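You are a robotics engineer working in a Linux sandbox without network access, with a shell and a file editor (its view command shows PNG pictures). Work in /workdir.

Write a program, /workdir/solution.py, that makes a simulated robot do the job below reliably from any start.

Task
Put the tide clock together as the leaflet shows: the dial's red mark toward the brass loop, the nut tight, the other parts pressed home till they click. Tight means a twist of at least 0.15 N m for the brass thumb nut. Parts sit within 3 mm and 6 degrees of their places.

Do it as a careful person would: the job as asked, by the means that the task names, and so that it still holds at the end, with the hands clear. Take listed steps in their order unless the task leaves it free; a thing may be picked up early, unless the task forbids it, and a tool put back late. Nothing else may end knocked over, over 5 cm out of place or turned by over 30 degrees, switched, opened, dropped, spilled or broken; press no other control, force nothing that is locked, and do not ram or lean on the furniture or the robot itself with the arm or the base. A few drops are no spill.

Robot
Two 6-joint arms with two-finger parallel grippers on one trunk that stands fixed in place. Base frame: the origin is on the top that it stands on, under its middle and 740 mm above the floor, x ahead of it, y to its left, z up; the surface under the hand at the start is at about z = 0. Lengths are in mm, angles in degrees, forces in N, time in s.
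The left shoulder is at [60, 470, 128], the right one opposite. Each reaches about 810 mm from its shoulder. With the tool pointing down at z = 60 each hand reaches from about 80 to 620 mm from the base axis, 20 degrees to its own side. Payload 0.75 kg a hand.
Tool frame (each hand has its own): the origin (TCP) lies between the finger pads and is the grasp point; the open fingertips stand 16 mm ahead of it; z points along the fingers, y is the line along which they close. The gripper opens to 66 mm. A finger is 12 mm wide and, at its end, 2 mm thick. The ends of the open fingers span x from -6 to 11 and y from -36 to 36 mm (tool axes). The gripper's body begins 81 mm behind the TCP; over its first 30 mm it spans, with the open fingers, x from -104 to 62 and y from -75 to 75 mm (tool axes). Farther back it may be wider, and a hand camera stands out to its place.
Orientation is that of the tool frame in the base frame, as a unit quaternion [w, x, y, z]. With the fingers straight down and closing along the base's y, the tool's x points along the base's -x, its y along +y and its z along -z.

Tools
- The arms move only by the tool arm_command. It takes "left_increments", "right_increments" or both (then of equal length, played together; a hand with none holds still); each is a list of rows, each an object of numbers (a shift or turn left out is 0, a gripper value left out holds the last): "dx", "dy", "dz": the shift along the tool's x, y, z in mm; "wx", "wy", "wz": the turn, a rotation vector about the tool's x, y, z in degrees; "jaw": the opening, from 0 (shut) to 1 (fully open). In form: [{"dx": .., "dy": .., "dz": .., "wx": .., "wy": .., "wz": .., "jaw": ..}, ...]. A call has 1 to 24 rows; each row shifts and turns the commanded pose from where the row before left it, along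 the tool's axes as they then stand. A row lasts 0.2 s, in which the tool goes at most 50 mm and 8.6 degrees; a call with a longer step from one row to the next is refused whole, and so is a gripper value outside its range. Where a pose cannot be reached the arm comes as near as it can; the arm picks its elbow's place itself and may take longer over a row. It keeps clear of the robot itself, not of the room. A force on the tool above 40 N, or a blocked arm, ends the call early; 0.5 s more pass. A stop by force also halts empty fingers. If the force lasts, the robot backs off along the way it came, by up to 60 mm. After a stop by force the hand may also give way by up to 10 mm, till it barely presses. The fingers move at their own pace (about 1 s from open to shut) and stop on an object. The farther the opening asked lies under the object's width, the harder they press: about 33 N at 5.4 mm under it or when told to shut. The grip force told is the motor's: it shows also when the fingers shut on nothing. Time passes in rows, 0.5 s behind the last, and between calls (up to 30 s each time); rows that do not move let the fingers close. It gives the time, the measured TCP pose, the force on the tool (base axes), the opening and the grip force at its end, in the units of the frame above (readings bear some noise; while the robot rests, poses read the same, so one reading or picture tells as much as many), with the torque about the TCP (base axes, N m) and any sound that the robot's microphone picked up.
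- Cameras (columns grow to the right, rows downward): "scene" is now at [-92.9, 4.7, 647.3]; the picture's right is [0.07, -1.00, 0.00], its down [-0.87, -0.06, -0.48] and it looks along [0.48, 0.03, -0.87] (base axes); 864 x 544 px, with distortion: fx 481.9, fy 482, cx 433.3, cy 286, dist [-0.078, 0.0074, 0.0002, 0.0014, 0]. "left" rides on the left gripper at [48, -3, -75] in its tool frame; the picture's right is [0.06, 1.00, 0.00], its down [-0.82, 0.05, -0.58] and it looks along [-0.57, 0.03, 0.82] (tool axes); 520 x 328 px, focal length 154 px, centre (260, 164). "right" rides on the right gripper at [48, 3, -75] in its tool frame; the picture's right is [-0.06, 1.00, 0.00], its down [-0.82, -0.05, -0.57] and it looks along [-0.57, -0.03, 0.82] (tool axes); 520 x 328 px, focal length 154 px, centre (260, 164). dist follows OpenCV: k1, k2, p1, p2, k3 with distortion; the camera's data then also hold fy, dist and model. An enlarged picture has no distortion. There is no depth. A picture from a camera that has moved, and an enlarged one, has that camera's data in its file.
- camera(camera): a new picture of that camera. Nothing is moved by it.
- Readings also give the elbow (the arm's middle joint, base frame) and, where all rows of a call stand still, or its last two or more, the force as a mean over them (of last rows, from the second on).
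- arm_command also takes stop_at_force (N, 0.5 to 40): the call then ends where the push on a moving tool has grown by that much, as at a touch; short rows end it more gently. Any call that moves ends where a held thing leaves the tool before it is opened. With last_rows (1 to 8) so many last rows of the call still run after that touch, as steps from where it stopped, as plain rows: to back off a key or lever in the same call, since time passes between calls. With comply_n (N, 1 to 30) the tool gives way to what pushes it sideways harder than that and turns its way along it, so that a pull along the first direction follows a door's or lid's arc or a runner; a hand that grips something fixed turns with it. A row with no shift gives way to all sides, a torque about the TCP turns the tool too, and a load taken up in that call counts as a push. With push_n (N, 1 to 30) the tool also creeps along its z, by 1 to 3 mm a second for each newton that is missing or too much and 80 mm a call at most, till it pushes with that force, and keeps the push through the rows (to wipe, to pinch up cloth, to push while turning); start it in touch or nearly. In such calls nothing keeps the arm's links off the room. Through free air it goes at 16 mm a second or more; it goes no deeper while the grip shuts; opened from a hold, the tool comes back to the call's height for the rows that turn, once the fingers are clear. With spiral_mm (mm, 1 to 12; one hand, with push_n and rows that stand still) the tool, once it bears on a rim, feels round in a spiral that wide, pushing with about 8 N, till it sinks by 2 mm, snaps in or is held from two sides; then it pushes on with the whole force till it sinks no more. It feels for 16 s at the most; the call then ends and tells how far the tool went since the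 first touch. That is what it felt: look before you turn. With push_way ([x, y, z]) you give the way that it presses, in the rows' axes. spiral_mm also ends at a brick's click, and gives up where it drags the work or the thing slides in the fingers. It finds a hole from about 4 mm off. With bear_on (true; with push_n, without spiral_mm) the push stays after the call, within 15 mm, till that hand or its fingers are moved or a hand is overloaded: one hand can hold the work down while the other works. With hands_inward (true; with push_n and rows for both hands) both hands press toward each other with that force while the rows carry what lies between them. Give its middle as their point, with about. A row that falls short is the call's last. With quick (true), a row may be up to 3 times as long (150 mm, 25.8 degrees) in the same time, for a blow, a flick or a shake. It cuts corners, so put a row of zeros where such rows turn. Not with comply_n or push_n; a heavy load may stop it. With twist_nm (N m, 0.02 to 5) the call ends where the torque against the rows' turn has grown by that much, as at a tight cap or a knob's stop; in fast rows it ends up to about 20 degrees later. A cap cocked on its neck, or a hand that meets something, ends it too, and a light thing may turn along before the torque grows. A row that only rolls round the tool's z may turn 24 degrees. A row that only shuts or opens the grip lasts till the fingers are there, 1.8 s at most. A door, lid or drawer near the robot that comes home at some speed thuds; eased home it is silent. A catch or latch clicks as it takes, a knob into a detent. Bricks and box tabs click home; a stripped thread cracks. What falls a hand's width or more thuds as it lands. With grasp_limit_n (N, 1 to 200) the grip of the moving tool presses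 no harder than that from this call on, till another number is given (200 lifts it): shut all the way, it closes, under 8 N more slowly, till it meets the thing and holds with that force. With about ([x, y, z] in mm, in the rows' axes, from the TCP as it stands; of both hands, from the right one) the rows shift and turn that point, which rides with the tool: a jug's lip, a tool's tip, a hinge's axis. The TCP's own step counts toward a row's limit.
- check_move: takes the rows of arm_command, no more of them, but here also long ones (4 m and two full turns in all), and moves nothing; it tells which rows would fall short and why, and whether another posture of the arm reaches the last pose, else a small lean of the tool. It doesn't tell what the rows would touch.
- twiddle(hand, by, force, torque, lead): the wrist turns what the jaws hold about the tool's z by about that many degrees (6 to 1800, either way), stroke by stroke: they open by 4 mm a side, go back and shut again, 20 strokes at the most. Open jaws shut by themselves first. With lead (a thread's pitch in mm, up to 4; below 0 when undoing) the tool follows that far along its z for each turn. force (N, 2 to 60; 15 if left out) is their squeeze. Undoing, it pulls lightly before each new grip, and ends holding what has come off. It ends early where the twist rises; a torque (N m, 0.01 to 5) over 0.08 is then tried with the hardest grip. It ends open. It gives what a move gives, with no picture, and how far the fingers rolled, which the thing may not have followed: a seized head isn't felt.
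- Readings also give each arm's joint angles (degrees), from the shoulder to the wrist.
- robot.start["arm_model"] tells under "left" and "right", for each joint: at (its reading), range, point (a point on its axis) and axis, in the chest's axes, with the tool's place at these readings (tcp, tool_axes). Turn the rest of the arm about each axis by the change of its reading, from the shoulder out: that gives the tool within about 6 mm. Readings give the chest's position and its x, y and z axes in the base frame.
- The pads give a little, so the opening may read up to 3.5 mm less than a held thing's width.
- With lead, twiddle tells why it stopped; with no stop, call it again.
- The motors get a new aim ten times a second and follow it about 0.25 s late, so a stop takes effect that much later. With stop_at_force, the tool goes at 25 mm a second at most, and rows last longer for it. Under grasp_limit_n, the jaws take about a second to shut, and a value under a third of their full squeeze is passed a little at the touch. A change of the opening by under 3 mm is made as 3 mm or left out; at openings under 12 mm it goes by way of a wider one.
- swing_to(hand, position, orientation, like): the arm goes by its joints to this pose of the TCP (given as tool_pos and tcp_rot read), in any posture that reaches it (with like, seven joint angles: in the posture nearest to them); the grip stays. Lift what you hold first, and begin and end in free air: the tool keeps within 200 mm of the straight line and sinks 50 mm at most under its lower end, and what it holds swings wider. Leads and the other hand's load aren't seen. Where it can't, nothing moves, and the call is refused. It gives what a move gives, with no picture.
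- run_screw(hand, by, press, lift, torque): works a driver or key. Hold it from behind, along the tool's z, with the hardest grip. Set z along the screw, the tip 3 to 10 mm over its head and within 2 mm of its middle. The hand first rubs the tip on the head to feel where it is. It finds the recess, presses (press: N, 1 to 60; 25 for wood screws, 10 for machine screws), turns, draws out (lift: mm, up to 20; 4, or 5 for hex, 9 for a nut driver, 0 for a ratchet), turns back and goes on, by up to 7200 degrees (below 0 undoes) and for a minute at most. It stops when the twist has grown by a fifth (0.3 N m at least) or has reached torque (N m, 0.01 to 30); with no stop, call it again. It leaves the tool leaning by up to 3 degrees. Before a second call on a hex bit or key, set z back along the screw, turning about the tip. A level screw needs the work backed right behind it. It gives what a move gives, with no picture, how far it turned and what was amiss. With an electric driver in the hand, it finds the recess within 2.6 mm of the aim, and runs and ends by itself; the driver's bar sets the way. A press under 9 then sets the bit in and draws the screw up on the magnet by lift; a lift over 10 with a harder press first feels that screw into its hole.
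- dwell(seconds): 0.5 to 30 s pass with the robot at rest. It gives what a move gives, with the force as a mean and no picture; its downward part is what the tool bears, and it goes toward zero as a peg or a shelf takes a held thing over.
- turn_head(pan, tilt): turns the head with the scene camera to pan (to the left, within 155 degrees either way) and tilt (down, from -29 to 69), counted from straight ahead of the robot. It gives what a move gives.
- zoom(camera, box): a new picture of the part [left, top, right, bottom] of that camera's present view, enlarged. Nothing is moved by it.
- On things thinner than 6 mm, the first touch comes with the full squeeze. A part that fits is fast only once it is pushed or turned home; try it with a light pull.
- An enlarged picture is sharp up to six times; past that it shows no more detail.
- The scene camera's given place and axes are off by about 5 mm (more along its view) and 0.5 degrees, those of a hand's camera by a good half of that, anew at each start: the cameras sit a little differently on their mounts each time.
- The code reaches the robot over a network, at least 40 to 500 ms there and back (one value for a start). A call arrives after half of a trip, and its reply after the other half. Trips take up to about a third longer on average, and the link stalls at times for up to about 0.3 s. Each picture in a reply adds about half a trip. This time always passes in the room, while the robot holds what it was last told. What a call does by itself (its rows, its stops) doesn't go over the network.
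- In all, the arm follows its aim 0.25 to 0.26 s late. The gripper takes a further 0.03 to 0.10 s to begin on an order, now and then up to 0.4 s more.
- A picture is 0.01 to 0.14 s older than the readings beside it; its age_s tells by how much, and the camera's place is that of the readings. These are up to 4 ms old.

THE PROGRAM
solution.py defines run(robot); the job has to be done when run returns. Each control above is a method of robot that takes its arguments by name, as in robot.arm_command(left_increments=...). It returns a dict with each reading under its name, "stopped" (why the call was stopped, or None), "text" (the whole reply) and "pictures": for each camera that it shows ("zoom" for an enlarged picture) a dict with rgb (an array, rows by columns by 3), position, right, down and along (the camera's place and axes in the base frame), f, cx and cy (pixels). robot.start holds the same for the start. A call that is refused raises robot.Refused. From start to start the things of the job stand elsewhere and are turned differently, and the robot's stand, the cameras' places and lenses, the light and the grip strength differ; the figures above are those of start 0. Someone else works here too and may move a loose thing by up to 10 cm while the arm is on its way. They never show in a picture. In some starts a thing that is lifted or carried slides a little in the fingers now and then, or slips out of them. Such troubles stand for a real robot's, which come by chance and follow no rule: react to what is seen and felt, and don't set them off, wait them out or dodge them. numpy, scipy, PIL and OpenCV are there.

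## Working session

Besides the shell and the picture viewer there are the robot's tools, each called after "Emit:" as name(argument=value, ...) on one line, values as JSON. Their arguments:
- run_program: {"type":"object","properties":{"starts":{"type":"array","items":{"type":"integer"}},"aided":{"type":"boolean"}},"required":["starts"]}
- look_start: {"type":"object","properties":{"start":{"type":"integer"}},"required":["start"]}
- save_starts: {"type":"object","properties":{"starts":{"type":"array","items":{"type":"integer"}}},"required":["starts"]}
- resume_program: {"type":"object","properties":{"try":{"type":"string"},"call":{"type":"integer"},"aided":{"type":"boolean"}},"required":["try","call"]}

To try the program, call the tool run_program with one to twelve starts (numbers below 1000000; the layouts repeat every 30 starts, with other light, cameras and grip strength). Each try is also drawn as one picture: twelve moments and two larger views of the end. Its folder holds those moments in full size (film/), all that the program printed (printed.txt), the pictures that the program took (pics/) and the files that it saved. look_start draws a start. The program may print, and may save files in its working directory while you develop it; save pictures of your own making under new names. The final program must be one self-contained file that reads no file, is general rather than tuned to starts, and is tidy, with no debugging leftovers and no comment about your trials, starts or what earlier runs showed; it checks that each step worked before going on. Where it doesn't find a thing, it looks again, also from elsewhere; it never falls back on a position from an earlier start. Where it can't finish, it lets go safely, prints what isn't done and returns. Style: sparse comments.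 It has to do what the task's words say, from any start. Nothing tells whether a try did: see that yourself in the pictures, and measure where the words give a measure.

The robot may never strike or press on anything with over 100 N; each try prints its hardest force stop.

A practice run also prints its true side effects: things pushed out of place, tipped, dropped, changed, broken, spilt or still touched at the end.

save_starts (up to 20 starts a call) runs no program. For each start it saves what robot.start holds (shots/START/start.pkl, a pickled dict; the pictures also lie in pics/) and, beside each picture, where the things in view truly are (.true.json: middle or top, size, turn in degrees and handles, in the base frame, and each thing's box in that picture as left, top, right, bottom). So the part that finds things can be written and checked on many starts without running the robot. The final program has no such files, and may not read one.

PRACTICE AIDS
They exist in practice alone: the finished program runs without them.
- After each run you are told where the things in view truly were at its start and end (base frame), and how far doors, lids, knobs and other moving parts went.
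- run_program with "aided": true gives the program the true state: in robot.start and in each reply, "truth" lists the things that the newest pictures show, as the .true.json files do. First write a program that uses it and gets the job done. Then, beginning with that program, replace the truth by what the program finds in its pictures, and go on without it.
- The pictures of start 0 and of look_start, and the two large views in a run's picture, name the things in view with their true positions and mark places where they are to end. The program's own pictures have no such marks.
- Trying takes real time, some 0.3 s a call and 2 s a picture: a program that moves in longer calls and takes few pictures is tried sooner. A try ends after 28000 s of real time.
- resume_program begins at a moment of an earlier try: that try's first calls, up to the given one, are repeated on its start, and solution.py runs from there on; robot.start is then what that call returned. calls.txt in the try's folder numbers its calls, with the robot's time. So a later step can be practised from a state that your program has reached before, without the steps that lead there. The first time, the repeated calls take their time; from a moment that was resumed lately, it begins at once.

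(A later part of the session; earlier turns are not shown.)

```bash
cd /workdir && sed -n '/look 14 /,/look 23 /p' runs/034_start49/log.txt | cut -c1-130 | head -75; sed -n '/look 31 /,/===== dial 1/p' runs/034_start49/log.txt | cut -c1-130
```

```text
    look 14 left nut sup 0.90 mark 0.90 n 84 chi 1 [0.0 -0.1 0.2 | -0.1 -0.4 0.0] at [400.7   9.4  63.1] 110.5 tilt 0   TRUE [398.
    held True [0.1 -0.1 -0.2 | 0.4 -0.0 0.0] w 26.8
      step 290 l [1.9 -1.8 3.6 | -0.2 -0.7 -0.1] z 63.6 F [-0.6 -0.2 -0.7]
      step 291 l [-1.2 0.2 1.4 | 0.6 0.3 -0.1] z 61.5 F [-4.6  6.5 -1. ]
      step 292 l [2.3 -2.8 4.8 | 0.0 -0.4 -0.1] z 64.9 F [-4.2  5.6 -0.5]
      step 293 l [3.3 -5.3 5.7 | -0.9 -0.7 -0.1] z 65.8 F [ 4.4 -6.8 -0.3]
      step 294 l [1.5 -2.5 5.9 | -0.3 -0.2 -0.1] z 65.9 F [ 3.6 -5.6  0.2]
      step 295 l [3.0 -3.9 7.3 | -0.7 -0.5 0.1] z 67.4 F [ 2.6 -4.5  0.4]
      step 296 l [2.2 -2.6 3.9 | -0.4 -0.2 0.1] z 63.9 F [ 3.5 -3.2  0. ]
      step 297 l [2.1 -2.3 6.4 | -0.3 -0.2 0.0] z 66.4 F [ 3.5 -3.   0. ]
      step 298 l [4.0 -4.8 7.3 | -1.0 -0.7 0.1] z 67.4 F [ 2.7 -3.1 -0.2]
      step 299 l [1.8 -1.5 5.5 | -0.0 -0.1 0.0] z 65.5 F [-2.4  2.7 -0.4]
      step 300 l [3.4 -4.8 5.0 | -0.8 -0.6 0.1] z 65.1 F [ 2.7 -4.3  0.3]
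      step 301 l [2.5 -2.8 4.5 | -0.4 -0.4 0.1] z 64.6 F [ 4.  -5.  -0.6]
      step 302 l [1.8 -2.9 6.6 | -0.4 -0.2 0.0] z 66.6 F [ 4.3 -5.1  0.5]
      step 303 l [3.2 -3.9 9.1 | -0.7 -0.6 0.0] z 69.2 F [ 1.1 -3.9  1.3]
      step 304 l [2.5 -3.9 3.6 | -0.5 -0.2 -0.1] z 63.6 F [-0.8  1.4 -0.8]
      step 305 l [2.6 -3.0 5.8 | -0.5 -0.3 0.1] z 65.8 F [ 1.  -2.4 -0.6]
      step 306 l [2.3 -2.4 4.9 | -0.2 -0.1 -0.1] z 68.2 F [-5.1  5.9 -1.9]
      step 307 l [3.1 -4.6 7.0 | -0.7 -0.4 -0.1] z 72.7 F [ 1.5 -2.3 -0.6]
      step 308 l [1.6 -1.8 4.5 | 0.2 -0.0 -0.0] z 74.8 F [ 1.6 -2.1 -1.4]
      step 309 l [3.1 -5.8 6.5 | -0.9 -0.3 -0.1] z 78.7 F [-1.4  1.6 -0.9]
      step 310 l [3.0 -3.9 5.5 | -0.7 -0.5 -0.1] z 81.7 F [ 4.9 -7.3 -0.3]
      step 311 l [1.8 -1.9 3.7 | -0.2 -0.1 -0.1] z 83.0 F [ 3.2 -3.8  0. ]
      step 312 l [2.3 -4.0 6.0 | -0.5 -0.2 -0.1] z 86.4 F [-0.2 -0.8  1. ]
      step 313 l [3.4 -4.8 6.7 | -0.8 -0.6 -0.1] z 90.6 F [ 5.  -6.7  0.3]
      step 314 l [3.9 -4.7 16.3 | -1.3 -1.1 -0.0] z 104.4 F [-0.7  0.3 -1.1]
      step 315 l [3.8 -6.1 6.7 | -1.4 -0.8 -0.1] z 108.5 F [ 0.4 -0.9  0.1]
      step 316 l [4.6 -6.6 24.3 | -2.5 -1.8 -0.1] z 130.4 F [-1.6  0.6 -0.8]
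    >> 317 arm_command left hand out of reach, approached as far as the arm can: row 1 (row 1: the arm is stretched; short by 16.0
      step 317 l [4.8 -7.0 3.9 | -2.7 -2.0 -0.1] z 131.8 F [-0.6  0.8  0.8]
      step 318 l [1.5 -2.2 3.3 | -1.4 -1.1 -0.3] z 132.5 F [-0.1  0.6 -0.1]
      step 319 l [0.4 -0.2 -6.3 | -0.3 -0.3 -0.2] z 123.7 F [-1.1  1.4 -1.1]
      step 320 l [-0.2 0.3 5.4 | -0.3 -0.3 -0.2] z 126.6 F [-1.6  2.  -0.5]
      step 321 l [1.0 -0.7 -1.8 | -0.3 -0.4 -0.2] z 122.3 F [ 1.7 -0.9  0. ]
      step 322 l [-0.0 0.7 3.5 | 0.0 -0.2 -0.2] z 123.3 F [-0.8  1.  -0.1]
      step 323 l [0.6 -1.3 1.1 | -0.4 -0.2 0.1] z 121.9 F [ 0.3 -0.4  0.8]
      step 324 l [-0.4 0.3 -2.2 | 0.4 0.2 -0.1] z 117.3 F [ 0.3 -2.  -0.4]
      step 325 l [-0.3 0.5 1.9 | 0.4 0.2 -0.1] z 116.7 F [-2.3  1.3 -0.6]
      step 326 l [0.4 -0.5 -0.8 | 0.5 0.3 -0.1] z 113.4 F [0.  2.6 0.5]
      step 327 l [1.4 -0.6 4.9 | 0.3 -0.1 -0.0] z 115.8 F [-1.4  1.6  0.1]
      step 328 l [-0.1 -1.5 -3.1 | 0.6 0.4 -0.2] z 110.2 F [ 0.9 -1.2 -1. ]
      step 329 l [-0.6 -0.5 -5.9 | 1.3 0.9 -0.2] z 101.7 F [ 2.9 -2.7 -1.6]
      step 330 l [-0.6 -0.2 14.8 | 0.6 0.5 -0.1] z 114.0 F [-2.   0.9 -0.6]
      step 331 l [3.5 -2.9 -2.2 | 0.2 -0.3 -0.0] z 109.3 F [-1.1 -0.2  1.1]
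      step 332 l [0.1 -1.7 -11.8 | 1.3 1.2 -0.1] z 95.0 F [ 2.8 -4.9 -0.1]
      step 333 l [1.8 -2.1 9.7 | 0.7 0.3 0.0] z 102.2 F [ 4.2 -4.5 -0.6]
      step 334 l [0.2 0.6 4.4 | 1.4 0.8 0.1] z 104.0 F [-1.2  1.7  0.4]
      step 335 l [0.2 -0.8 5.3 | 0.9 0.8 -0.0] z 106.9 F [-0.8  0.1 -0.2]
      step 336 l [0.8 -1.5 -4.0 | 1.1 0.7 0.0] z 100.4 F [-2.   2.5 -0.6]
      step 337 l [0.3 0.2 -1.9 | 1.9 1.1 -0.0] z 96.0 F [-1.8  2.  -0.1]
      step 338 l [1.0 -1.6 8.8 | 1.1 0.7 -0.1] z 102.2 F [-1.   0.5 -0.5]
      step 339 l [0.6 -0.5 -4.3 | 1.7 1.2 -0.0] z 95.5 F [-2.7  2.5 -1.3]
      step 340 l [1.2 -0.8 7.3 | 1.4 0.9 -0.1] z 100.3 F [-1.4  2.4 -0.9]
      step 341 l [1.6 -2.7 4.1 | 0.8 0.6 -0.0] z 101.8 F [-1.2  0.7 -0.3]
      step 342 l [1.5 -2.1 -6.3 | 1.5 1.1 -0.0] z 93.1 F [-0.4 -1.  -0.1]
      step 343 l [-0.8 0.7 -2.1 | 2.5 1.8 -0.0] z 88.5 F [-0.2  0.4 -1.5]
      step 344 l [0.5 -0.7 10.7 | 1.6 1.1 -0.0] z 96.7 F [-0.7  0.2 -0.2]
      step 345 l [2.2 -4.0 3.0 | 0.7 0.6 -0.0] z 97.2 F [ 0.6 -1.8 -0.7]
      step 347 l [1.3 -1.2 -1.4 | -0.4 -0.4 -0.0] z 99.4 F [ 0.  -0.6 -0.9]
    look 15 left dial sup 0.90 mark 1.00 n 149 chi 2 [0.5 -0.5 0.4 | -0.0 -0.0 -0.0] at [401.1  10.4  29.2] -89.6 tilt 0   TRUE [3
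    look 16 left case sup 0.98 mark -1.00 n 56 chi 1 [0.0 0.0 -0.1 | -0.0 0.0 -0.2] at [400.6  11.4  -0.1] -90.0 tilt 0   TRUE [39
    look 17 left nut sup 0.87 mark 0.87 n 84 chi 0 [0.0 -0.0 0.1 | 0.0 0.0 0.0] at [404.3   6.3  99.3] 110.2 tilt 0   TRUE [402.  
    held True [0.0 -0.0 -0.1 | -0.0 -0.0 -0.0] w 26.8
      step 350 l [-0.7 0.6 -5.0 | 2.0 1.5 -0.3] z 94.7 F [-0.4  0.3 -1.9]
      step 351 l [1.4 -1.9 -3.5 | 1.2 0.8 -0.0] z 96.2 F [ 2.1 -3.  -0.8]
      step 352 l [-0.0 0.9 5.4 | 1.5 0.8 0.1] z 105.1 F [-1.5  1.5 -0.8]
      step 353 l [2.9 -3.9 -6.4 | 0.8 0.6 0.0] z 93.3 F [-1.4  4.  -0.3]
      step 354 l [0.4 -0.8 -0.1 | 1.3 0.9 0.1] z 99.6 F [ 0.2 -0.5 -0.9]
      step 355 l [0.4 -1.9 12.7 | 0.2 0.2 -0.1] z 112.4 F [-0.4  0.7 -0.1]
      step 356 l [1.6 -2.3 -1.1 | 0.9 0.6 0.2] z 98.6 F [-0.3  0.4  1. ]
      step 357 l [0.7 -1.0 1.0 | 1.3 0.9 0.2] z 100.7 F [ 0.5  0.1 -1.3]
      step 358 l [1.7 -2.2 1.1 | 0.8 0.5 0.2] z 100.8 F [-0.4  0.3 -1. ]
      step 359 l [0.2 -0.4 -17.5 | 2.4 1.7 0.1] z 82.2 F [ 3.2 -4.8 -0.5]
      step 360 l [-0.2 -0.3 5.6 | 1.1 0.9 0.0] z 105.3 F [-0.9  0.9 -1.3]
    look 31 left nut sup 0.87 mark 0.87 n 104 chi 0 [-0.1 0.1 0.0 | 0.2 0.1 0.0] at [235.3  38.9   8.2] -108.3 tilt 178  
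      step 581 l [-1.6 1.2 -1.1 | -0.0 0.4 -0.4] z 24.7 F [-0.3 -0.2  0. ]
      step 582 l [0.4 -0.5 -0.0 | -0.5 0.3 0.2] z 25.7 F [ 0.2  0.2 -0.8]
      step 583 l [0.4 0.0 0.4 | -0.1 -0.5 -0.5] z 23.7 F [-1.5  1.6  0.3]
      step 584 l [1.6 -0.6 -0.0 | -0.1 -0.3 0.4] z 21.1 F [-0.4  1.9  0.7]
      step 585 l [-1.7 0.3 -0.7 | 0.4 -0.1 -0.6] z 17.9 F [-0.8  1.4  0.7]
      step 586 l [2.5 -0.5 1.5 | 0.1 -0.0 0.7] z 16.9 F [-0.8  1.2  1.1]
      step 587 l [0.9 -0.2 0.4 | 0.6 -0.5 -0.7] z 14.8 F [-0.9  1.9  3.4]
      step 588 l [0.8 -1.5 1.9 | 0.2 0.2 0.3] z 14.6 F [-1.4  2.6  4.8]
      step 589 l [0.9 -1.8 2.0 | 0.2 -0.2 -0.4] z 14.8 F [0.6 0.  2.7]
      step 590 l [0.1 -2.1 2.0 | 0.2 0.4 -0.1] z 14.7 F [-0.1 -0.7  3.1]
      step 591 l [0.1 -1.8 1.9 | 0.5 0.3 -0.3] z 14.7 F [ 0.2 -3.   3.8]
      step 592 l [0.1 -1.9 2.1 | 0.1 0.9 0.1] z 14.9 F [ 0.  -2.6  3.5]
      step 593 l [0.0 -1.4 1.9 | 0.4 0.4 -0.8] z 14.6 F [ 0.1 -0.9  3.3]
      step 594 l [0.0 -1.4 2.0 | 0.4 0.6 -0.5] z 14.8 F [-0.6 -1.   3. ]
      step 595 l [0.1 -1.6 2.1 | 0.3 1.0 -0.1] z 14.9 F [ 0.4 -1.3  4.1]
      step 596 l [0.1 -1.6 2.1 | 0.3 1.0 -0.1] z 14.9 F [-0.5 -1.5  4.2]
      step 597 l [0.1 -1.6 2.1 | 0.3 1.1 0.0] z 14.9 F [-0.5 -1.2  4.8]
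      step 598 l [0.1 -1.6 2.1 | 0.3 1.0 -0.1] z 14.9 F [-0.7 -0.9  5.4]
      step 599 l [0.1 -1.6 2.1 | 0.3 1.0 -0.1] z 14.9 F [-0.2 -1.3  6.4]
      step 600 l [0.1 -1.6 2.1 | 0.3 1.0 -0.1] z 14.9 F [-0.5 -0.6  5.7]
    grasp nut 38.7 [0.1 -1.6 2.1 | 0.3 1.0 -0.1]
nut: the fingers don't get round the nut
===== dial 1
```

```bash
cd /workdir && grep -c "out of reach" runs/029*/printed.txt runs/031*/printed.txt runs/033*/log.txt; grep -h "out of reach" runs/029*/printed.txt runs/031*/printed.txt runs/033*/log.txt | head -20; grep -h ">>" runs/029*/printed.txt runs/031*/printed.txt runs/033*/log.txt | sed 's/.*>> [0-9]* //' | sed 's/[0-9.]\+/N/g' | sort | uniq -c | sort -rn | head -20
```

```text
runs/029_start10/printed.txt:0
runs/029_start15/printed.txt:0
runs/029_start2/printed.txt:0
runs/029_start3/printed.txt:0
runs/031_start0/printed.txt:0
runs/031_start1/printed.txt:0
runs/031_start13/printed.txt:0
runs/031_start4/printed.txt:0
runs/031_start5/printed.txt:0
runs/031_start6/printed.txt:0
runs/031_start7/printed.txt:0
runs/031_start9/printed.txt:0
runs/033_start30/log.txt:0
runs/033_start32/log.txt:0
runs/033_start33/log.txt:0
runs/033_start38/log.txt:0
runs/033_start41/log.txt:0
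runs/033_start42/log.txt:0
runs/033_start44/log.txt:0
runs/033_start45/log.txt:0
runs/033_start46/log.txt:0
runs/033_start47/log.txt:0
runs/033_start48/log.txt:0
runs/033_start49/log.txt:0
     90 arm_command heard: snap
     13 arm_command stopped in row N (left hand): the held thing left the tool; the commanded pose is now the measured one
      2 arm_command stopped in row N (right hand): the held thing left the tool; the commanded pose is now the measured one
      1 arm_command heard: thud
```

```bash
cd /workdir && wc -l src/*.py && cat build.py && ls && cat src/f_arm.py
```

```text
   77 src/a_geom.py
  102 src/b_shape.py
  127 src/c_parts.py
  163 src/d_view.py
   68 src/d_wmap.py
   83 src/e_belief.py
  255 src/f_arm.py
  205 src/g_eye.py
  249 src/h_bench.py
  473 src/i_job.py
 1802 total
import sys,glob
s=''.join(open(f).read() for f in sorted(glob.glob('/workdir/src/*.py')))
for f in sys.argv[1:]: s+='\n\n'+open(f).read()
open('/workdir/solution.py','w').write(s); compile(s,'s','exec')
build.py
dbg.py
dev.py
devmore.py
devshapes.py
dim.pkl
dv.py
e1.py
e2.py
ed.py
fits0.pkl
fits1.pkl
fits2.pkl
h9.py
inj.py
kin.py
lib0.py
mont.py
obs9.pkl
off.py
old
pics
plot.py
rep.py
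runs
s.sh
s2.sh
shots
solution.py
src
st.py
st2.py
start0
t1.py
t2.py
t3.py
t4.py
t5.py
t6.py
t7.py
tune.py
v
x.py


# ---------------------------------------------------------------- arms

class Trouble(Exception):
    """A step did not work, and may be tried again."""


class Failure(Exception):
    """The job can't be finished."""


class Link:
    """The robot's controls. Every reply brings the arms up to date, and its clicks are counted."""

    def __init__(self, robot):
        self.robot, self.start, self.arms, self.clicks = robot, robot.start, [], 0

    def __call__(self, control, **arguments):
        try:
            reply = getattr(self.robot, control)(**arguments)
        except self.robot.Refused as refusal:
            raise Trouble(f"{control} was refused: {refusal}")
        sounds = " ".join(line for line in reply["text"].split("\n") if line.startswith("heard"))
        self.clicks += "snap" in sounds or "click" in sounds
        for arm in self.arms:
            if arm.side + "_tool_pos" in reply:
                arm.read(reply)
        return reply


class Chain:
    """The kinematics of one arm."""
    JOINTS = [0, 1, 3, 4, 5, 6]

    def __init__(self, start, side):
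        model, chest = start["arm_model"][side], np.array(start["chest position"])
        self.at, self.range = (np.radians(np.array(model[k], float)[self.JOINTS]) for k in ("at", "range"))
        self.points = np.array(model["point"])[self.JOINTS] + chest
        self.axes = unit(np.array(model["axis"], float)[self.JOINTS])
        self.tool = frame(model["tcp"] + chest, Rotation.from_matrix(np.transpose(model["tool_axes"])).as_matrix())

    def forward(self, q):
        """The tool's pose and its nudge for a turn of each joint."""
        T, axes, points = np.eye(4), [], []
        for axis, point, angle in zip(self.axes, self.points, q - self.at):
            axes.append(T[:3, :3] @ axis)
            points.append(apply(T, point))
            R = rot(axis * angle)
            T = T @ frame(point - R @ point, R)
        T = T @ self.tool
        return T, np.hstack([np.cross(axes, T[:3, 3] - points), axes]).T

    def margin(self, q):
        return min((q - self.range[:, 0]).min(), (self.range[:, 1] - q).min())

    def inverse(self, goal, q):
        """The joint angles for goal that lie nearest to q, or None."""
        for _ in range(40):
            T, J = self.forward(q)
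            step = np.linalg.lstsq(J, offset(goal, T), rcond=None)[0]
            q = q + step * min(1.0, 0.3 / max(np.abs(step).max(), 1e-9))
            if np.abs(step).max() < 1e-6:
                return q
        return None


class Arm:
    """Knows where the tool truly is, and moves it with allowance for the joints' friction."""
    PLAY = np.radians([0.22, 0.63, 0.37, 0.2, 0.2, 0.35])
    FINE = np.radians([0.04, 0.11, 0.15, 0.11, 0.15, 0.11])
    THRIFT = np.array([1.2, 0.8, 3.5, 0.6, 1.0, 1.5]) / np.radians(1)
    STIFFNESS = np.array([3.0, 4.1, 4.1, 0.8, 1.3, 0.5]) * 1000 / np.radians(1)
    STRAY = spread(0.35, 0.3, 0.12, 0.1)
    SPAN = 598.0
    JAW = 66.0

    def __init__(self, link, belief, side):
        self.link, self.belief, self.side = link, belief, side
        self.chain = Chain(link.start, side)
        self.shoulder = frame(self.chain.points[1])
        self.sense = np.sign(self.chain.axes[5] @ self.chain.tool[:3, 2])
        # Errors of the joints' zeros, of the shoulder's pose, and what strays with the posture.
        self.errors, self.slot = np.zeros(18), belief.enrol(self, 18)
        belief.loosen(self.slot, np.r_[np.radians([0.8, 0.6, 0.6, 2.5, 2, 2.5]), spread(5, 2, 0.3, 0.01), self.STRAY])
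        self.q, self.lag = self.chain.at, np.zeros(6)
        self.read(link.start)
        self.aim = self.q
        link.arms.append(self)

    def correct(self, d):
        self.errors += d

    def stand(self):
        return nudged(self.shoulder, self.errors[6:12]) @ inv(self.shoulder)

    def jacobian(self, origin):
        J, T = np.zeros((6, len(self.belief.P))), self.T
        Jq = self.chain.forward(self.q + self.errors[:6])[1]
        tool = about(T[:3, 3], origin)
        J[:, self.slot] = np.hstack([tool @ Jq, about(self.shoulder[:3, 3], origin), tool])
        return J

    @property
    def T(self):
        return nudged(self.stand() @ self.chain.forward(self.q + self.errors[:6])[0], self.errors[12:])

    @property
    def twist(self):
        """How far the last joint has rolled the tool about its z."""
        return self.sense * np.degrees(self.q[5])

    @property
    def roll_torque(self):
        return -self.torque @ self.told[:3, 2]

    def hover(self, p, twist=0.0):
        """The pose at p with the fingers straight down and that twist."""
        way = np.subtract(p, self.shoulder[:3, 3])
        return down(p, np.degrees(np.arctan2(way[1], way[0])) - twist)

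    def span(self, T):
        return np.linalg.norm(apply(T, (0, 0, -200)) - self.shoulder[:3, 3])

    def within_reach(self, T):
        """T, drawn toward the shoulder as far as need be."""
        way = unit((self.shoulder[:3, 3] - T[:3, 3]) * (1, 1, 0))
        poses = (frame(T[:3, 3] + d * way, T[:3, :3]) for d in range(0, 400, 4))
        return next((pose for pose in poses if self.joints(pose) is not None), T)

    def hulls(self):
        """Clouds of points round the gripper's body and the links."""
        cube = np.array([(x, y, z) for x in SIDES for y in SIDES for z in SIDES])
        wrist, shoulder = apply(self.T, (0, 0, -200)), self.shoulder[:3, 3]
        body = apply(self.T, cube * (83, 75, 35) + (-21, 0, -110))
        return [body] + [np.vstack([a + 36 * cube, b + 36 * cube])
                         for a, b in ((body.mean(0), wrist), (wrist, self.elbow), (self.elbow, shoulder))]

    def joints(self, goal):
        """The readings at which the tool is truly at goal, or None if it can't get there."""
        goal = inv(self.stand()) @ nudged(goal, -self.errors[12:])
        if self.span(goal) > self.SPAN:
            return None
        wrist = apply(goal, (0, 0, -200)) - self.shoulder[:3, 3]
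        q = np.array([self.chain.axes[0, 2] * np.arctan2(wrist[1], wrist[0]), 0.3, 1.3, 0, np.pi - 1.6, 0])
        T, J = self.chain.forward(q)
        q[5] = offset(goal, T)[3:] @ J[3:, 5]
        q = self.chain.inverse(goal, q)
        if q is None:
            return None
        q = wrap(q - self.errors[:6], 2 * np.pi)
        return q if self.chain.margin(q) > np.radians(2) else None

    def read(self, reply):
        w, x, y, z = reply[self.side + "_tcp_rot"]
        self.told = frame(reply[self.side + "_tool_pos"], Rotation.from_quat([x, y, z, w]).as_matrix())
        self.opening = reply[self.side + "_grip_width"]
        self.force, self.torque = np.array(reply[self.side + "_force"]), np.array(reply[self.side + "_ft_torque"])
        self.elbow = np.array(reply[self.side + "_elbow"])
        self.follow(self.told, np.radians(reply[self.side + "_joint angles"])[Chain.JOINTS])

    def follow(self, told, guess):
        q = self.chain.inverse(told, guess)
        q = guess if q is None else q
        keep = np.exp(-np.linalg.norm(q - self.q) / 0.6)
        self.errors[12:] *= keep
        self.belief.loosen(slice(self.slot.stop - 6, self.slot.stop), self.STRAY * np.sqrt(1 - keep ** 2), keep)
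        self.q = q

    def send(self, rows):
        for i in range(0, len(rows), 24):
            stopped = self.link("arm_command", **{self.side + "_increments": rows[i:i + 24]})["stopped"]
            if stopped:
                self.aim = self.q
                raise Trouble(stopped)

    def rows(self, path):
        """Rows along a list of commanded poses, rounded as the robot rounds them."""
        T, rows = self.chain.forward(self.aim)[0], []
        for goal in path:
            step = inv(T) @ goal
            shift, turn = np.round(step[:3, 3], 1), np.round(np.degrees(rotvec(step[:3, :3])), 2)
            rows.append(row(*shift, *turn))
            T = T @ frame(shift, rot(np.radians(turn)))
        return rows, T

    def path(self, start, wish, pace):
        """Poses from the joint angles start on, in an arc round the shoulder."""
        hub = self.shoulder[:3, 3]
        a, b = (self.chain.forward(q)[0][:3, 3] - hub for q in (start, start + wish))
        turn = np.degrees(np.abs(wish[[1, 2, 4]].sum()) + np.abs(wish[[0, 3, 5]]).sum())
        n = int(np.ceil(max(1.2 * np.linalg.norm(b - a) / pace, turn / 8, 1)))
        ends = np.array([(np.hypot(*p[:2]), np.arctan2(p[1], p[0]), p[2]) for p in (a, b)])
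        poses = []
        for s in np.linspace(0, 1, n + 1):
            r, angle, z = (1 - s) * ends[0] + s * ends[1]
            poses.append(frame(hub + (r * np.cos(angle), r * np.sin(angle), z), self.chain.forward(start + s * wish)[0][:3, :3]))
        return poses

    def glide(self, wish, pace=35.0, load=0.0):
        """Turns the joints by wish, first through their dead bands; load is a push downward on top of that."""
        before = self.q
        start = self.q - self.lag + self.PLAY * np.tanh(wish / self.FINE)
        start -= self.chain.forward(self.q)[1][2] * load / self.STIFFNESS
        path = self.path(start, wish, pace)
        rows, end = self.rows(path)
        self.aim = start + wish + np.linalg.lstsq(self.chain.forward(start + wish)[1], offset(end, path[-1]), rcond=None)[0]
        self.send(rows + [row()])
        if not load and self.force[2] < 4:
            way = np.sign(wish) * ((self.q - before) * np.sign(wish) > np.radians(0.08)) * (np.abs(wish) > self.FINE)
            off = np.clip(self.q - self.aim, -0.05, 0.05)
            self.lag += 0.8 * (np.where(way, off + way * self.PLAY, np.clip(self.lag, off - self.PLAY, off + self.PLAY)) - self.lag)

    def go(self, goal, pace=35.0):
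        q = self.joints(goal)
        if q is None:
            raise Trouble(f"the {self.side} arm can't reach its goal")
        self.glide(q - self.q, pace)

    def jaws(self, opening):
        self.send([dict(jaw=float(np.clip(opening / self.JAW, 0, 1)))])

    def roll(self, angle):
        """Turns the tool about its z alone."""
        n = int(np.ceil(abs(angle) / 24)) or 1
        each = round(angle / n, 2)
        self.aim = self.aim + np.radians(n * each) * self.sense * np.eye(6)[5]
        self.send([row(wz=each)] * n)

    def step(self, goal, tip=np.eye(4), load=0.0):
        """One small move that brings tip, a pose that rides on the tool, toward goal."""
        here = self.T @ tip
        miss = offset(goal, here)
        far = np.linalg.norm(miss[3:]) > np.radians(1.5) or np.linalg.norm(miss[:3]) > 5
        scale = spread(0.5, 1.0, 0.5 if far else 1.5, 0.5)
        A = about(self.T[:3, 3], here[:3, 3]) @ self.chain.forward(self.q)[1] / scale[:, None]
        thrift = np.diag((self.THRIFT * (0.2 if far else 1)) ** 2)
        self.glide(np.linalg.solve(A.T @ A + thrift, A.T @ (miss / scale)), 10.0, load)

    def settle(self, goal, tip=np.eye(4), within=0.5, height=1.2):
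        """Steps until tip is at goal; says False if it doesn't get there or comes to bear on something."""
        blocked = 0
        for n in range(16):
            miss = offset(goal, self.T @ tip)
            if np.hypot(*miss[:2]) < within + 0.03 * n and abs(miss[2]) < height and np.linalg.norm(miss[3:]) < np.radians(1.5):
                return True
            blocked = blocked + 1 if self.force[2] > 5 and miss[2] < -height else 0
            if blocked == 3:
                break
            self.step(goal, tip)
        return False


def row(dx=0.0, dy=0.0, dz=0.0, wx=0.0, wy=0.0, wz=0.0):
    return dict(dx=float(dx), dy=float(dy), dz=float(dz), wx=float(wx), wy=float(wy), wz=float(wz))
```

```bash
cd /workdir && cat src/i_job.py | head -420
```

```text
# ---------------------------------------------------------------- planning

Plan = namedtuple("Plan", "cost arm grip target")
NO_PLAN = Plan(np.inf, None, None, None)


class Planner(Bench):
    """Chooses arms, grips and places to put things down."""
    BODY = [(x, y, -81) for x in (-104, -21, 62) for y in (-75, 0, 75)]
    MAST, RIGHTING = (-20, 0), 84
    room = None

    def effort(self, arm, T, twist=0.0):
        """How awkward a pose is: twisted, stretched, or with the gripper's body close to something."""
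        body = apply(T, self.BODY)
        q = arm.joints(T) if body[:, 2].min() > 34 else None
        if q is None:
            return np.inf
        roll = arm.sense * np.degrees(q[5])
        crowd = [max(room - np.linalg.norm(body[:, :2] - xy, axis=1).min(), 0) / 10
                 for xy, room in ((arm.shoulder[:2, 3], 90), (self.MAST, 60))]
        for part in self.parts if body[:, 2].min() < 90 else ():
            over = np.linalg.norm(body[:, :2] - part.T[:2, 3], axis=1) < part.radius + 20
            if part.known and part.parent is not arm and over.any():
                crowd.append(max(part.points()[:, 2].max() + 32 - body[over, 2].min(), 0) / 4)
        return ((roll - twist) / 120) ** 2 + (roll / 160) ** 8 + (max(arm.span(T) - 560, 0) / 20) ** 2 + np.square(crowd).sum()

    def cramp(self, part, T):
        """How little room the open fingers have round a part with the tool at T, as seen and as felt."""
        fingers = apply(T, [(x, side * (part.width / 2 + y), z) for side in SIDES for x in (-3, 9)
                            for y, z in ((1, 15), (part.gap / 2 + 3, 15), (part.gap / 2 + 10, 0), (part.gap / 2 + 17, -15))])
        cost = 2 * max((self.ground(fingers, part) - fingers[:, 2]).max(), 0)
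        cost += sum(4 * (way @ T[:3, 1]) ** 8 for way in part.fumbles)
        if T[2, 3] < 25:
            tips = apply(T, [(0, side * (part.width / 2 + 14), 10) for side in SIDES])
            cost += (np.maximum(16 - self.room[tuple(self.table.cells(tips).T)], 0) ** 2).sum() / 16
        return cost

    def swing(self, G, start, target):
        """The cost of turning a part that is held off its middle."""
        return (np.hypot(*G[:2, 3]) * wrap(yaw_of(target) - yaw_of(start)) / 4000) ** 2

    def plan(self, part, start, targets, clear):
        """The best way to take a part from start to one of the targets, coming in at the height clear over it."""
        best = NO_PLAN
        for arm in self.arms:
            known = {}
            for cost, G in part.grips():
                cost += self.effort(arm, raised(start @ G, 25)) + self.cramp(part, start @ G)
                if cost > best.cost or arm.joints(start @ G) is None:
                    continue
                for target in targets:
                    goal = raised(target, clear) @ G
                    key = tuple(np.round(goal, 2).flat)
                    if key not in known:
                        known[key] = self.effort(arm, goal, part.twist)
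                    plan = Plan(cost + known[key] + self.swing(G, start, target), arm, G, target)
                    best = min(best, plan, key=lambda plan: plan.cost)
        return best

    def plan_to_seat(self, part, start):
        return self.plan(part, start, [self.seat(part) @ turn for turn in part.turns()], part.gates[0] + 6)

    def spots(self, part, righting=0):
        """Free places on the table, those that suit both arms first, each with the part's possible poses."""
        xy, spots = self.table.xy, []
        room = np.min([self.room * (np.abs(xy[..., 0] - 250) < 110)]
                      + [np.linalg.norm(xy - other.T[:2, 3], axis=-1) - other.radius
                         for other in self.parts if other is not part and other.known and not other.parent], axis=0)
        far = np.max([np.linalg.norm(xy - arm.shoulder[:2, 3], axis=-1) for arm in self.arms], axis=0)
        far[room < min(part.radius + 18, room.max())] = np.inf
        while len(spots) < 6 and np.isfinite(far.min()):
            at = xy[np.unravel_index(np.argmin(far), far.shape)]
            spots.append([frame((*at, 0), yaw=yaw) @ part.stance(righting) for yaw in range(0, 360, 20)])
            far[np.linalg.norm(xy - at, axis=-1) < 50] = np.inf
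        return spots

    def plan_relay(self, part, limit):
        """A first leg after which the part gets to its seat at a cost under limit, or is righted; else None."""
        best = None
        for targets in self.spots(part, 0 if self.in_case(part) else self.RIGHTING):
            first = self.plan(part, part.T, targets, 20)
            if first.cost < limit:
                total = first.cost + (0 if part.fallen else self.plan_to_seat(part, first.target).cost)
                if total < limit:
                    best, limit = first, total
            if limit < 5:
                break
        return best


# ---------------------------------------------------------------- handling

class Handler(Planner):
    """Picks parts up, carries them and sets them down."""
    WAIT = {"left": (230, 400, 115), "right": (200, -280, 115)}
    SLIPS = (sigmas(z=4), sigmas(x=4), sigmas(rx=5), sigmas(ry=8), sigmas(rz=7), sigmas(3, 0, 3, 3, 6, 5))

    def grasp(self, arm, part, T):
        """Shuts the fingers on a part at the tool pose T."""
        if not arm.settle(T, within=0.6) and np.linalg.norm(offset(T, arm.T)[:3]) > 2.5:
            raise Trouble(f"the fingers don't get round the {part.name}")
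        arm.jaws(0)
        if abs(arm.opening - part.width + 1) > 3.5:
            arm.jaws(part.width + part.gap)
            raise Trouble(f"the fingers missed the {part.name}")
        local = inv(arm.T) @ part.T
        if part is not self.rim:
            local[1, 3] = 0
        droop = frame(PINCH, rot(X * np.radians(part.droop) * np.sign(local[1, 3]))) @ frame(-PINCH)
        part.put(droop @ local, sigmas(0.4, 0.4, 0.2), arm)
        part.shake(1.5 * part.wobble, PINCH)
        part.handled = True

    def regard(self, arm, part):
        """Finds how a held part lies in the fingers now; says False if it can't be made out."""
        if arm.opening < part.width - 6:
            raise Trouble(f"the {part.name} has slipped out")
        part.shake(part.wobble, PINCH)
        eyes = [self.scene] * (part is self.rim) + [arm.eye]
        return any([self.look(eye, part, slips=self.SLIPS) for eye in eyes])

    def pick(self, arm, part, G):
        self.park(*[other for other in self.arms if other is not arm])
        if not arm.gauged:
            self.gauge(arm)
        self.fly(arm, part.aloft(part.T) @ G)
        for height, pace in ((24, 25), (13 if part.parent else 5, 10)):
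            if not self.find(arm.eye, part):
                part.known = False
                raise Trouble(f"the {part.name} isn't where it was")
            if height == 24:
                arm.jaws(part.width + (part.gap if part.parent else 16))
            arm.go(raised(part.T @ G, height), pace)
        if part.parent:
            arm.settle(raised(part.T @ G, 13), within=0.8)
            self.lower(arm, part.T @ G, floor=0.0)
        else:
            arm.step(raised(part.T @ G, 2))
        lift = part.gates[0] + 4 if part.parent else 25
        part.fumbles.append(arm.T[:3, 1])
        self.grasp(arm, part, part.T @ G)
        part.fumbles.clear()
        arm.go(arm.within_reach(raised(arm.T, lift)), 10)
        if not (self.regard(arm, part) or part.fallen):
            raise Trouble(f"the {part.name} can't be made out in the fingers")

    def carry(self, arm, part, target):
        """Takes a held part to a height over target, keeping away from what stands behind the case."""
        self.fly(arm, part.aloft(part.T) @ inv(part.local))
        beyond = part.T[0, 3] - self.case.T[0, 3]
        if beyond > 20:
            self.fly(arm, frame(-X * beyond) @ arm.T)
        self.fly(arm, part.aloft(target) @ inv(part.local))

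    def lower(self, arm, goal, tip=np.eye(4), floor=-2.0):
        """Steps tip down over goal until it meets something or is at floor; gives its height."""
        stuck, clicks, height = 0, self.link.clicks, offset(arm.T @ tip, goal)[2]
        for _ in range(40):
            if stuck == 2 or height < floor + 0.8 or self.link.clicks > clicks:
                break
            arm.step(raised(goal, max(height - 2.5, floor)), tip)
            before, height = height, offset(arm.T @ tip, goal)[2]
            stuck = stuck + 1 if arm.force[2] > 3.5 and before - height < 0.5 else 0
        return height

    def set_down(self, arm, part, target):
        self.carry(arm, part, target)
        clear = 7 if self.regard(arm, part) else 15
        arm.go(raised(target, clear) @ inv(part.local), 15)
        self.lower(arm, target, part.local, 6 - clear)
        T, part.handled = part.T, tilt_of(target) > 5
        arm.jaws(part.width + part.gap)
        self.lay(part, T, 2, 2)
        part.known = not part.handled
        arm.go(arm.within_reach(raised(arm.T, 20)), 8)
        if part is self.nut:
            # The dial is loose until the nut holds it, so it is checked again.
            self.dial.fast = False
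            self.dial.shake(spread(0.1, 0, 0, 5))

    def sight(self, arm):
        """Finds the case from over it."""
        self.case.shake(spread(0.3, 0, 0, 0.3))
        if self.held(arm) is self.dial:
            return self.find(self.scene, self.case, self.dial)
        return self.find_case(arm.eye) or self.find_case(self.scene)

    def review(self, arm, part):
        if not (self.sight(arm) and self.regard(arm, part)):
            raise Trouble(f"the case or the {part.name} can't be made out")

    def approach(self, arm, part):
        """Brings a held part over the case, wherever that is by now; gives the turn in which it will go on."""
        for _ in range(3):
            targets = [self.seat(part) @ turn for turn in part.turns()]
            costs = [self.effort(arm, raised(T, part.gates[0] + 2) @ inv(part.local), part.twist)
                     + self.swing(part.local, part.T, T) for T in targets]
            if not np.isfinite(min(costs)):
                break
            self.carry(arm, part, targets[np.argmin(costs)])
            if self.sight(arm):
                return part.turns()[np.argmin(costs)]
            self.fly(arm, arm.hover(self.WAIT[arm.side], arm.twist))
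            self.locate(self.case)
        raise Trouble(f"the {part.name} can't be brought over the case as it is held")

    def insert(self, arm, part):
        """Sets a held part on its seat, feeling round a little if it catches."""
        turn, gates = self.approach(arm, part), part.gates
        self.regard(arm, part)
        arm.go(arm.within_reach(raised(self.seat(part) @ turn, gates[0] + 5) @ inv(part.local)), 20)
        for k in range(8):
            self.review(arm, part)
            aside = 0.45 * k ** 0.5 * (k > 1) * np.array([np.cos(2.4 * k), np.sin(2.4 * k), 0])
            goal = frame(aside) @ self.seat(part) @ turn
            for gate, floor in zip(gates, gates[1:] + (-2,)):
                arm.settle(raised(goal, gate), part.local)
                height = self.lower(arm, goal, part.local, floor)
                if height > max(floor, part.rest) + part.slack and not self.link.clicks:
                    break
            else:
                return
            gates = (height + 2.5,) + tuple(gate for gate in part.gates if gate < height - 2)
            arm.glide(np.zeros(6))
            arm.step(raised(part.T, 2.5), part.local)
        raise Trouble(f"the {part.name} doesn't go onto its seat")

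    def align(self, arm, part):
        """Turns a part on the spindle until it points to the loop."""
        for _ in range(4):
            self.review(arm, part)
            yaw = self.miss(part).yaw
            if abs(yaw) < 1.5:
                break
            arm.step(nudged(part.T, sigmas(rz=-yaw)), part.local)

    def mount(self, part, height, doubt):
        """Takes a part to lie in the case at a height over its seat."""
        T = inv(self.case.T) @ part.T
        local = frame((*T[:2, 3], part.seat[2] + height), yaw=np.degrees(np.arctan2(T[1, 0], T[0, 0])))
        part.put(local, spread(0.8, doubt, doubt, 1.5 if part.period else 0.01), self.case)

    def release(self, arm, part):
        """Lets go of a part on its seat."""
        height = np.clip(self.miss(part).height, 0, part.rest)
        self.mount(part, *((0, 0.15) if self.link.clicks or not part.rest else (height, 1)))
        arm.glide(np.zeros(6))
        arm.jaws(part.width + part.gap)
        self.case.shake(spread(1.2, 0, 0, 1))

    def withdraw(self, arm, part):
        """Lifts the empty hand off the case and looks at the part that it has left there."""
        arm.go(arm.within_reach(raised(arm.T, 15)), 5)
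        self.rise(arm, 100)
        arm.jaws(arm.JAW)
        if self.find_case(arm.eye) and not self.find(arm.eye, part):
            part.known = self.link.clicks > 0 or part in (self.case, self.nut)

    def recover(self):
        """Frees the hands after a step that went wrong."""
        for arm in self.arms:
            part = self.held(arm)
            if part and (self.link.clicks or self.placed(part)):
                self.release(arm, part)
                self.withdraw(arm, part)
            elif part and arm.opening < part.width - 6:
                part.put(part.T, spread(1, 1, 1, 1))
                part.known = False
                arm.jaws(part.width + part.gap)
            elif part:
                arm.go(arm.within_reach(raised(arm.T, max(part.carry - part.T[2, 3], 0))), 8)
                targets = [target for spot in self.spots(part) for target in spot]
                self.set_down(arm, part, min(targets, key=lambda T: self.swing(part.local, part.T, T)
                                             + self.effort(arm, raised(T, 20) @ inv(part.local))))


# ---------------------------------------------------------------- the job

class Job(Handler):
    WOUND = 160.0
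    idle = (0.05,)

    def push(self, arms, loads, depth):
        """Bears down harder and harder until something clicks or the hands have sunk by depth."""
        starts = [arm.T for arm in arms]
        for load, (arm, start) in product(loads, zip(arms, starts)):
            sunk = start[2, 3] - arm.T[2, 3]
            if self.link.clicks or sunk > depth:
                break
            arm.step(raised(start, -sunk - 0.7), load=load)

    def press(self, part):
        """Presses a placed part home with the fingertips; the rim needs a hand on either side."""
        top = part.T[:3, 3] + Z * part.top
        if part is self.rim:
            ways = [unit((arm.shoulder[:3, 3] - top) * (1, 1, 0)) for arm in self.arms]
            way = unit(ways[0] - ways[1])
            hands = [(arm, pointing(top + 75 * out, np.degrees(np.arctan2(-out[1], -out[0])), 28))
                     for arm, out in ((self.right, -way), (self.left, way))]
        else:
            hands = [min(((arm, pointing(top, yaw_of(self.case.T) + yaw, lean)) for arm in self.arms
                          for yaw in range(0, 360, 90) for lean in part.leans),
                         key=lambda hand: self.effort(hand[0], raised(hand[1], 30)) + (180 - tilt_of(hand[1])) / 10)]
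        arms = [arm for arm, _ in hands]
        for arm in arms:
            if not arm.gauged:
                self.gauge(arm)
                self.park(arm)
        for arm, T in hands:
            self.fly(arm, raised(T, 45))
            if not (self.sight(arm) and self.find(arm.eye, part)):
                raise Trouble(f"the {part.name} isn't where it was")
            T[:3, 3] += part.T[:3, 3] + Z * part.top - top
            arm.jaws(26 if part is self.movement else 0)
            arm.go(raised(T, 9), 10)
            arm.settle(raised(T, 3.5), within=0.7)
        for height, (arm, T) in product((1.5, 0, -1), hands):
            arm.step(raised(T, height))
        self.push(arms, np.arange(5, 22, 3) if part is self.rim else np.arange(6, 31, 4), part.rest + 3)
        self.mount(part, *((0, 0.15) if self.link.clicks else (part.rest / 2, 1 + part.rest / 2)))
        for arm in arms:
            arm.glide(np.zeros(6))
        for arm in arms:
            arm.go(arm.within_reach(raised(arm.T, 20)), 8)
        self.park(*arms[:-1])
        self.withdraw(arms[-1], part)

    def take_nut(self, arm):
        """Winds the open hand back, notes the torque of the bare wrist, and grips the nut on the spindle."""
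        arm.roll(-self.WOUND - 10 - arm.twist)
        for _ in range(2):
            arm.roll(4)
            self.idle += (arm.roll_torque,)
        if not (self.sight(arm) and self.find(arm.eye, self.nut)):
            raise Trouble("the nut isn't where it was")
        self.grasp(arm, self.nut, arm.hover(self.nut.T[:3, 3] + Z * (TIP[2] - 4), arm.twist) @ frame(-0.7 * X))

    def stroke(self, arm, height):
        """Turns the held nut, in small steps near the dial, and bears on it so that the case stands still."""
        arm.glide(np.zeros(6), load=12)
        top, twists = arm.T[2, 3], [0.0] * 8
        arm.roll(np.clip((height - 0.6) / self.nut.pitch * 360, 0, self.WOUND - arm.twist))
        while arm.twist < self.WOUND - 5 and top - arm.T[2, 3] < 3 and not self.nut.fast:
            arm.roll(4 if max(twists[-2:]) > 0.09 else 10)
            twists.append(arm.roll_torque - np.mean(self.idle))
            self.nut.fast = any(np.mean(twists[-n:]) > tight for n, tight in ((1, 0.3), (2, 0.21), (8, 0.17)))

    def screw(self, arm):
        """Runs the held nut down until it is tight."""
        nut = self.nut
        for _ in range(20):
            height, start = min(self.miss(nut).height, nut.rest), arm.twist
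            nut.threaded |= height > nut.rest / 2
            if not nut.threaded:
                nut.turn_over()
                raise Trouble("the nut slides over the thread, so it is upside down")
            if np.hypot(*nut.local[:2, 3]) < 2.2 and tilt_of(arm.T) > 176:
                self.stroke(arm, height)
            height = 0 if nut.fast else max(height - (arm.twist - start) / 360 * nut.pitch, 0)
            self.release(arm, nut)
            nut.put(inv(self.case.T) @ raised(self.seat(nut), height), spread(0.3, 0.3, 0.2, 0.01), self.case)
            self.dial.shake(spread(0.1, 0, 0, 1))
            if nut.fast:
                return self.withdraw(arm, self.case)
            self.take_nut(arm)
        raise Failure("the nut doesn't get tight")

    def fasten_nut(self):
        """Takes hold of a nut that is on the spindle already, and screws it down."""
        over = self.nut.T[:3, 3] + Z * 45
        arm = min(self.arms, key=lambda arm: self.effort(arm, arm.hover(over)))
        if not arm.gauged:
            self.gauge(arm)
        self.fly(arm, arm.hover(over + Z * 8, -self.WOUND))
        if not (self.sight(arm) and self.find(arm.eye, self.nut)):
            raise Trouble("the nut isn't where it was")
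        arm.jaws(self.nut.width + self.nut.gap)
        arm.go(arm.hover(self.nut.T[:3, 3] + Z * (TIP[2] + 2), -self.WOUND), 10)
        self.take_nut(arm)
        self.screw(arm)

    def bring(self, part):
        """Takes a part to its seat, or sets it down so that it can be taken there."""
        self.room = self.table.room(part.points())
        direct = not (part.fallen or part is self.nut and self.in_case(part))
        plan = self.plan_to_seat(part, part.T) if direct else NO_PLAN
        relay = self.plan_relay(part, plan.cost - 6) if plan.cost > 9 else None
        if not (relay or plan.arm):
            raise Trouble(f"the {part.name} is out of reach")
        _, arm, G, target = relay or plan
        self.pick(arm, part, G)
        if relay:
            return self.set_down(arm, part, target)
        self.insert(arm, part)
        if part is self.nut:
            part.threaded = False
            return self.screw(arm)
        if isinstance(part, Pointer) and not self.link.clicks:
            self.align(arm, part)
        if part.clicks and part is not self.rim:
            self.push([arm], (5, 10, 14, 18, 21), max(self.miss(part).height, 1) + 2)
        self.release(arm, part)
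        self.withdraw(arm, part)

    def advance(self, part):
        """Looks at how things stand and does the next thing toward making the part fast in its place."""
        self.recover()
        self.park(*self.arms)
        self.turn_head(self.pan)
        if not part.known:
            self.locate(part)
        self.locate(self.case)
        if not part.parent or part is self.dial:
            self.locate(part)
        ready = part.parent is self.case and self.placed(part)
        if self.link.clicks if part.clicks else ready and part is self.dial:
            part.fast = True
```

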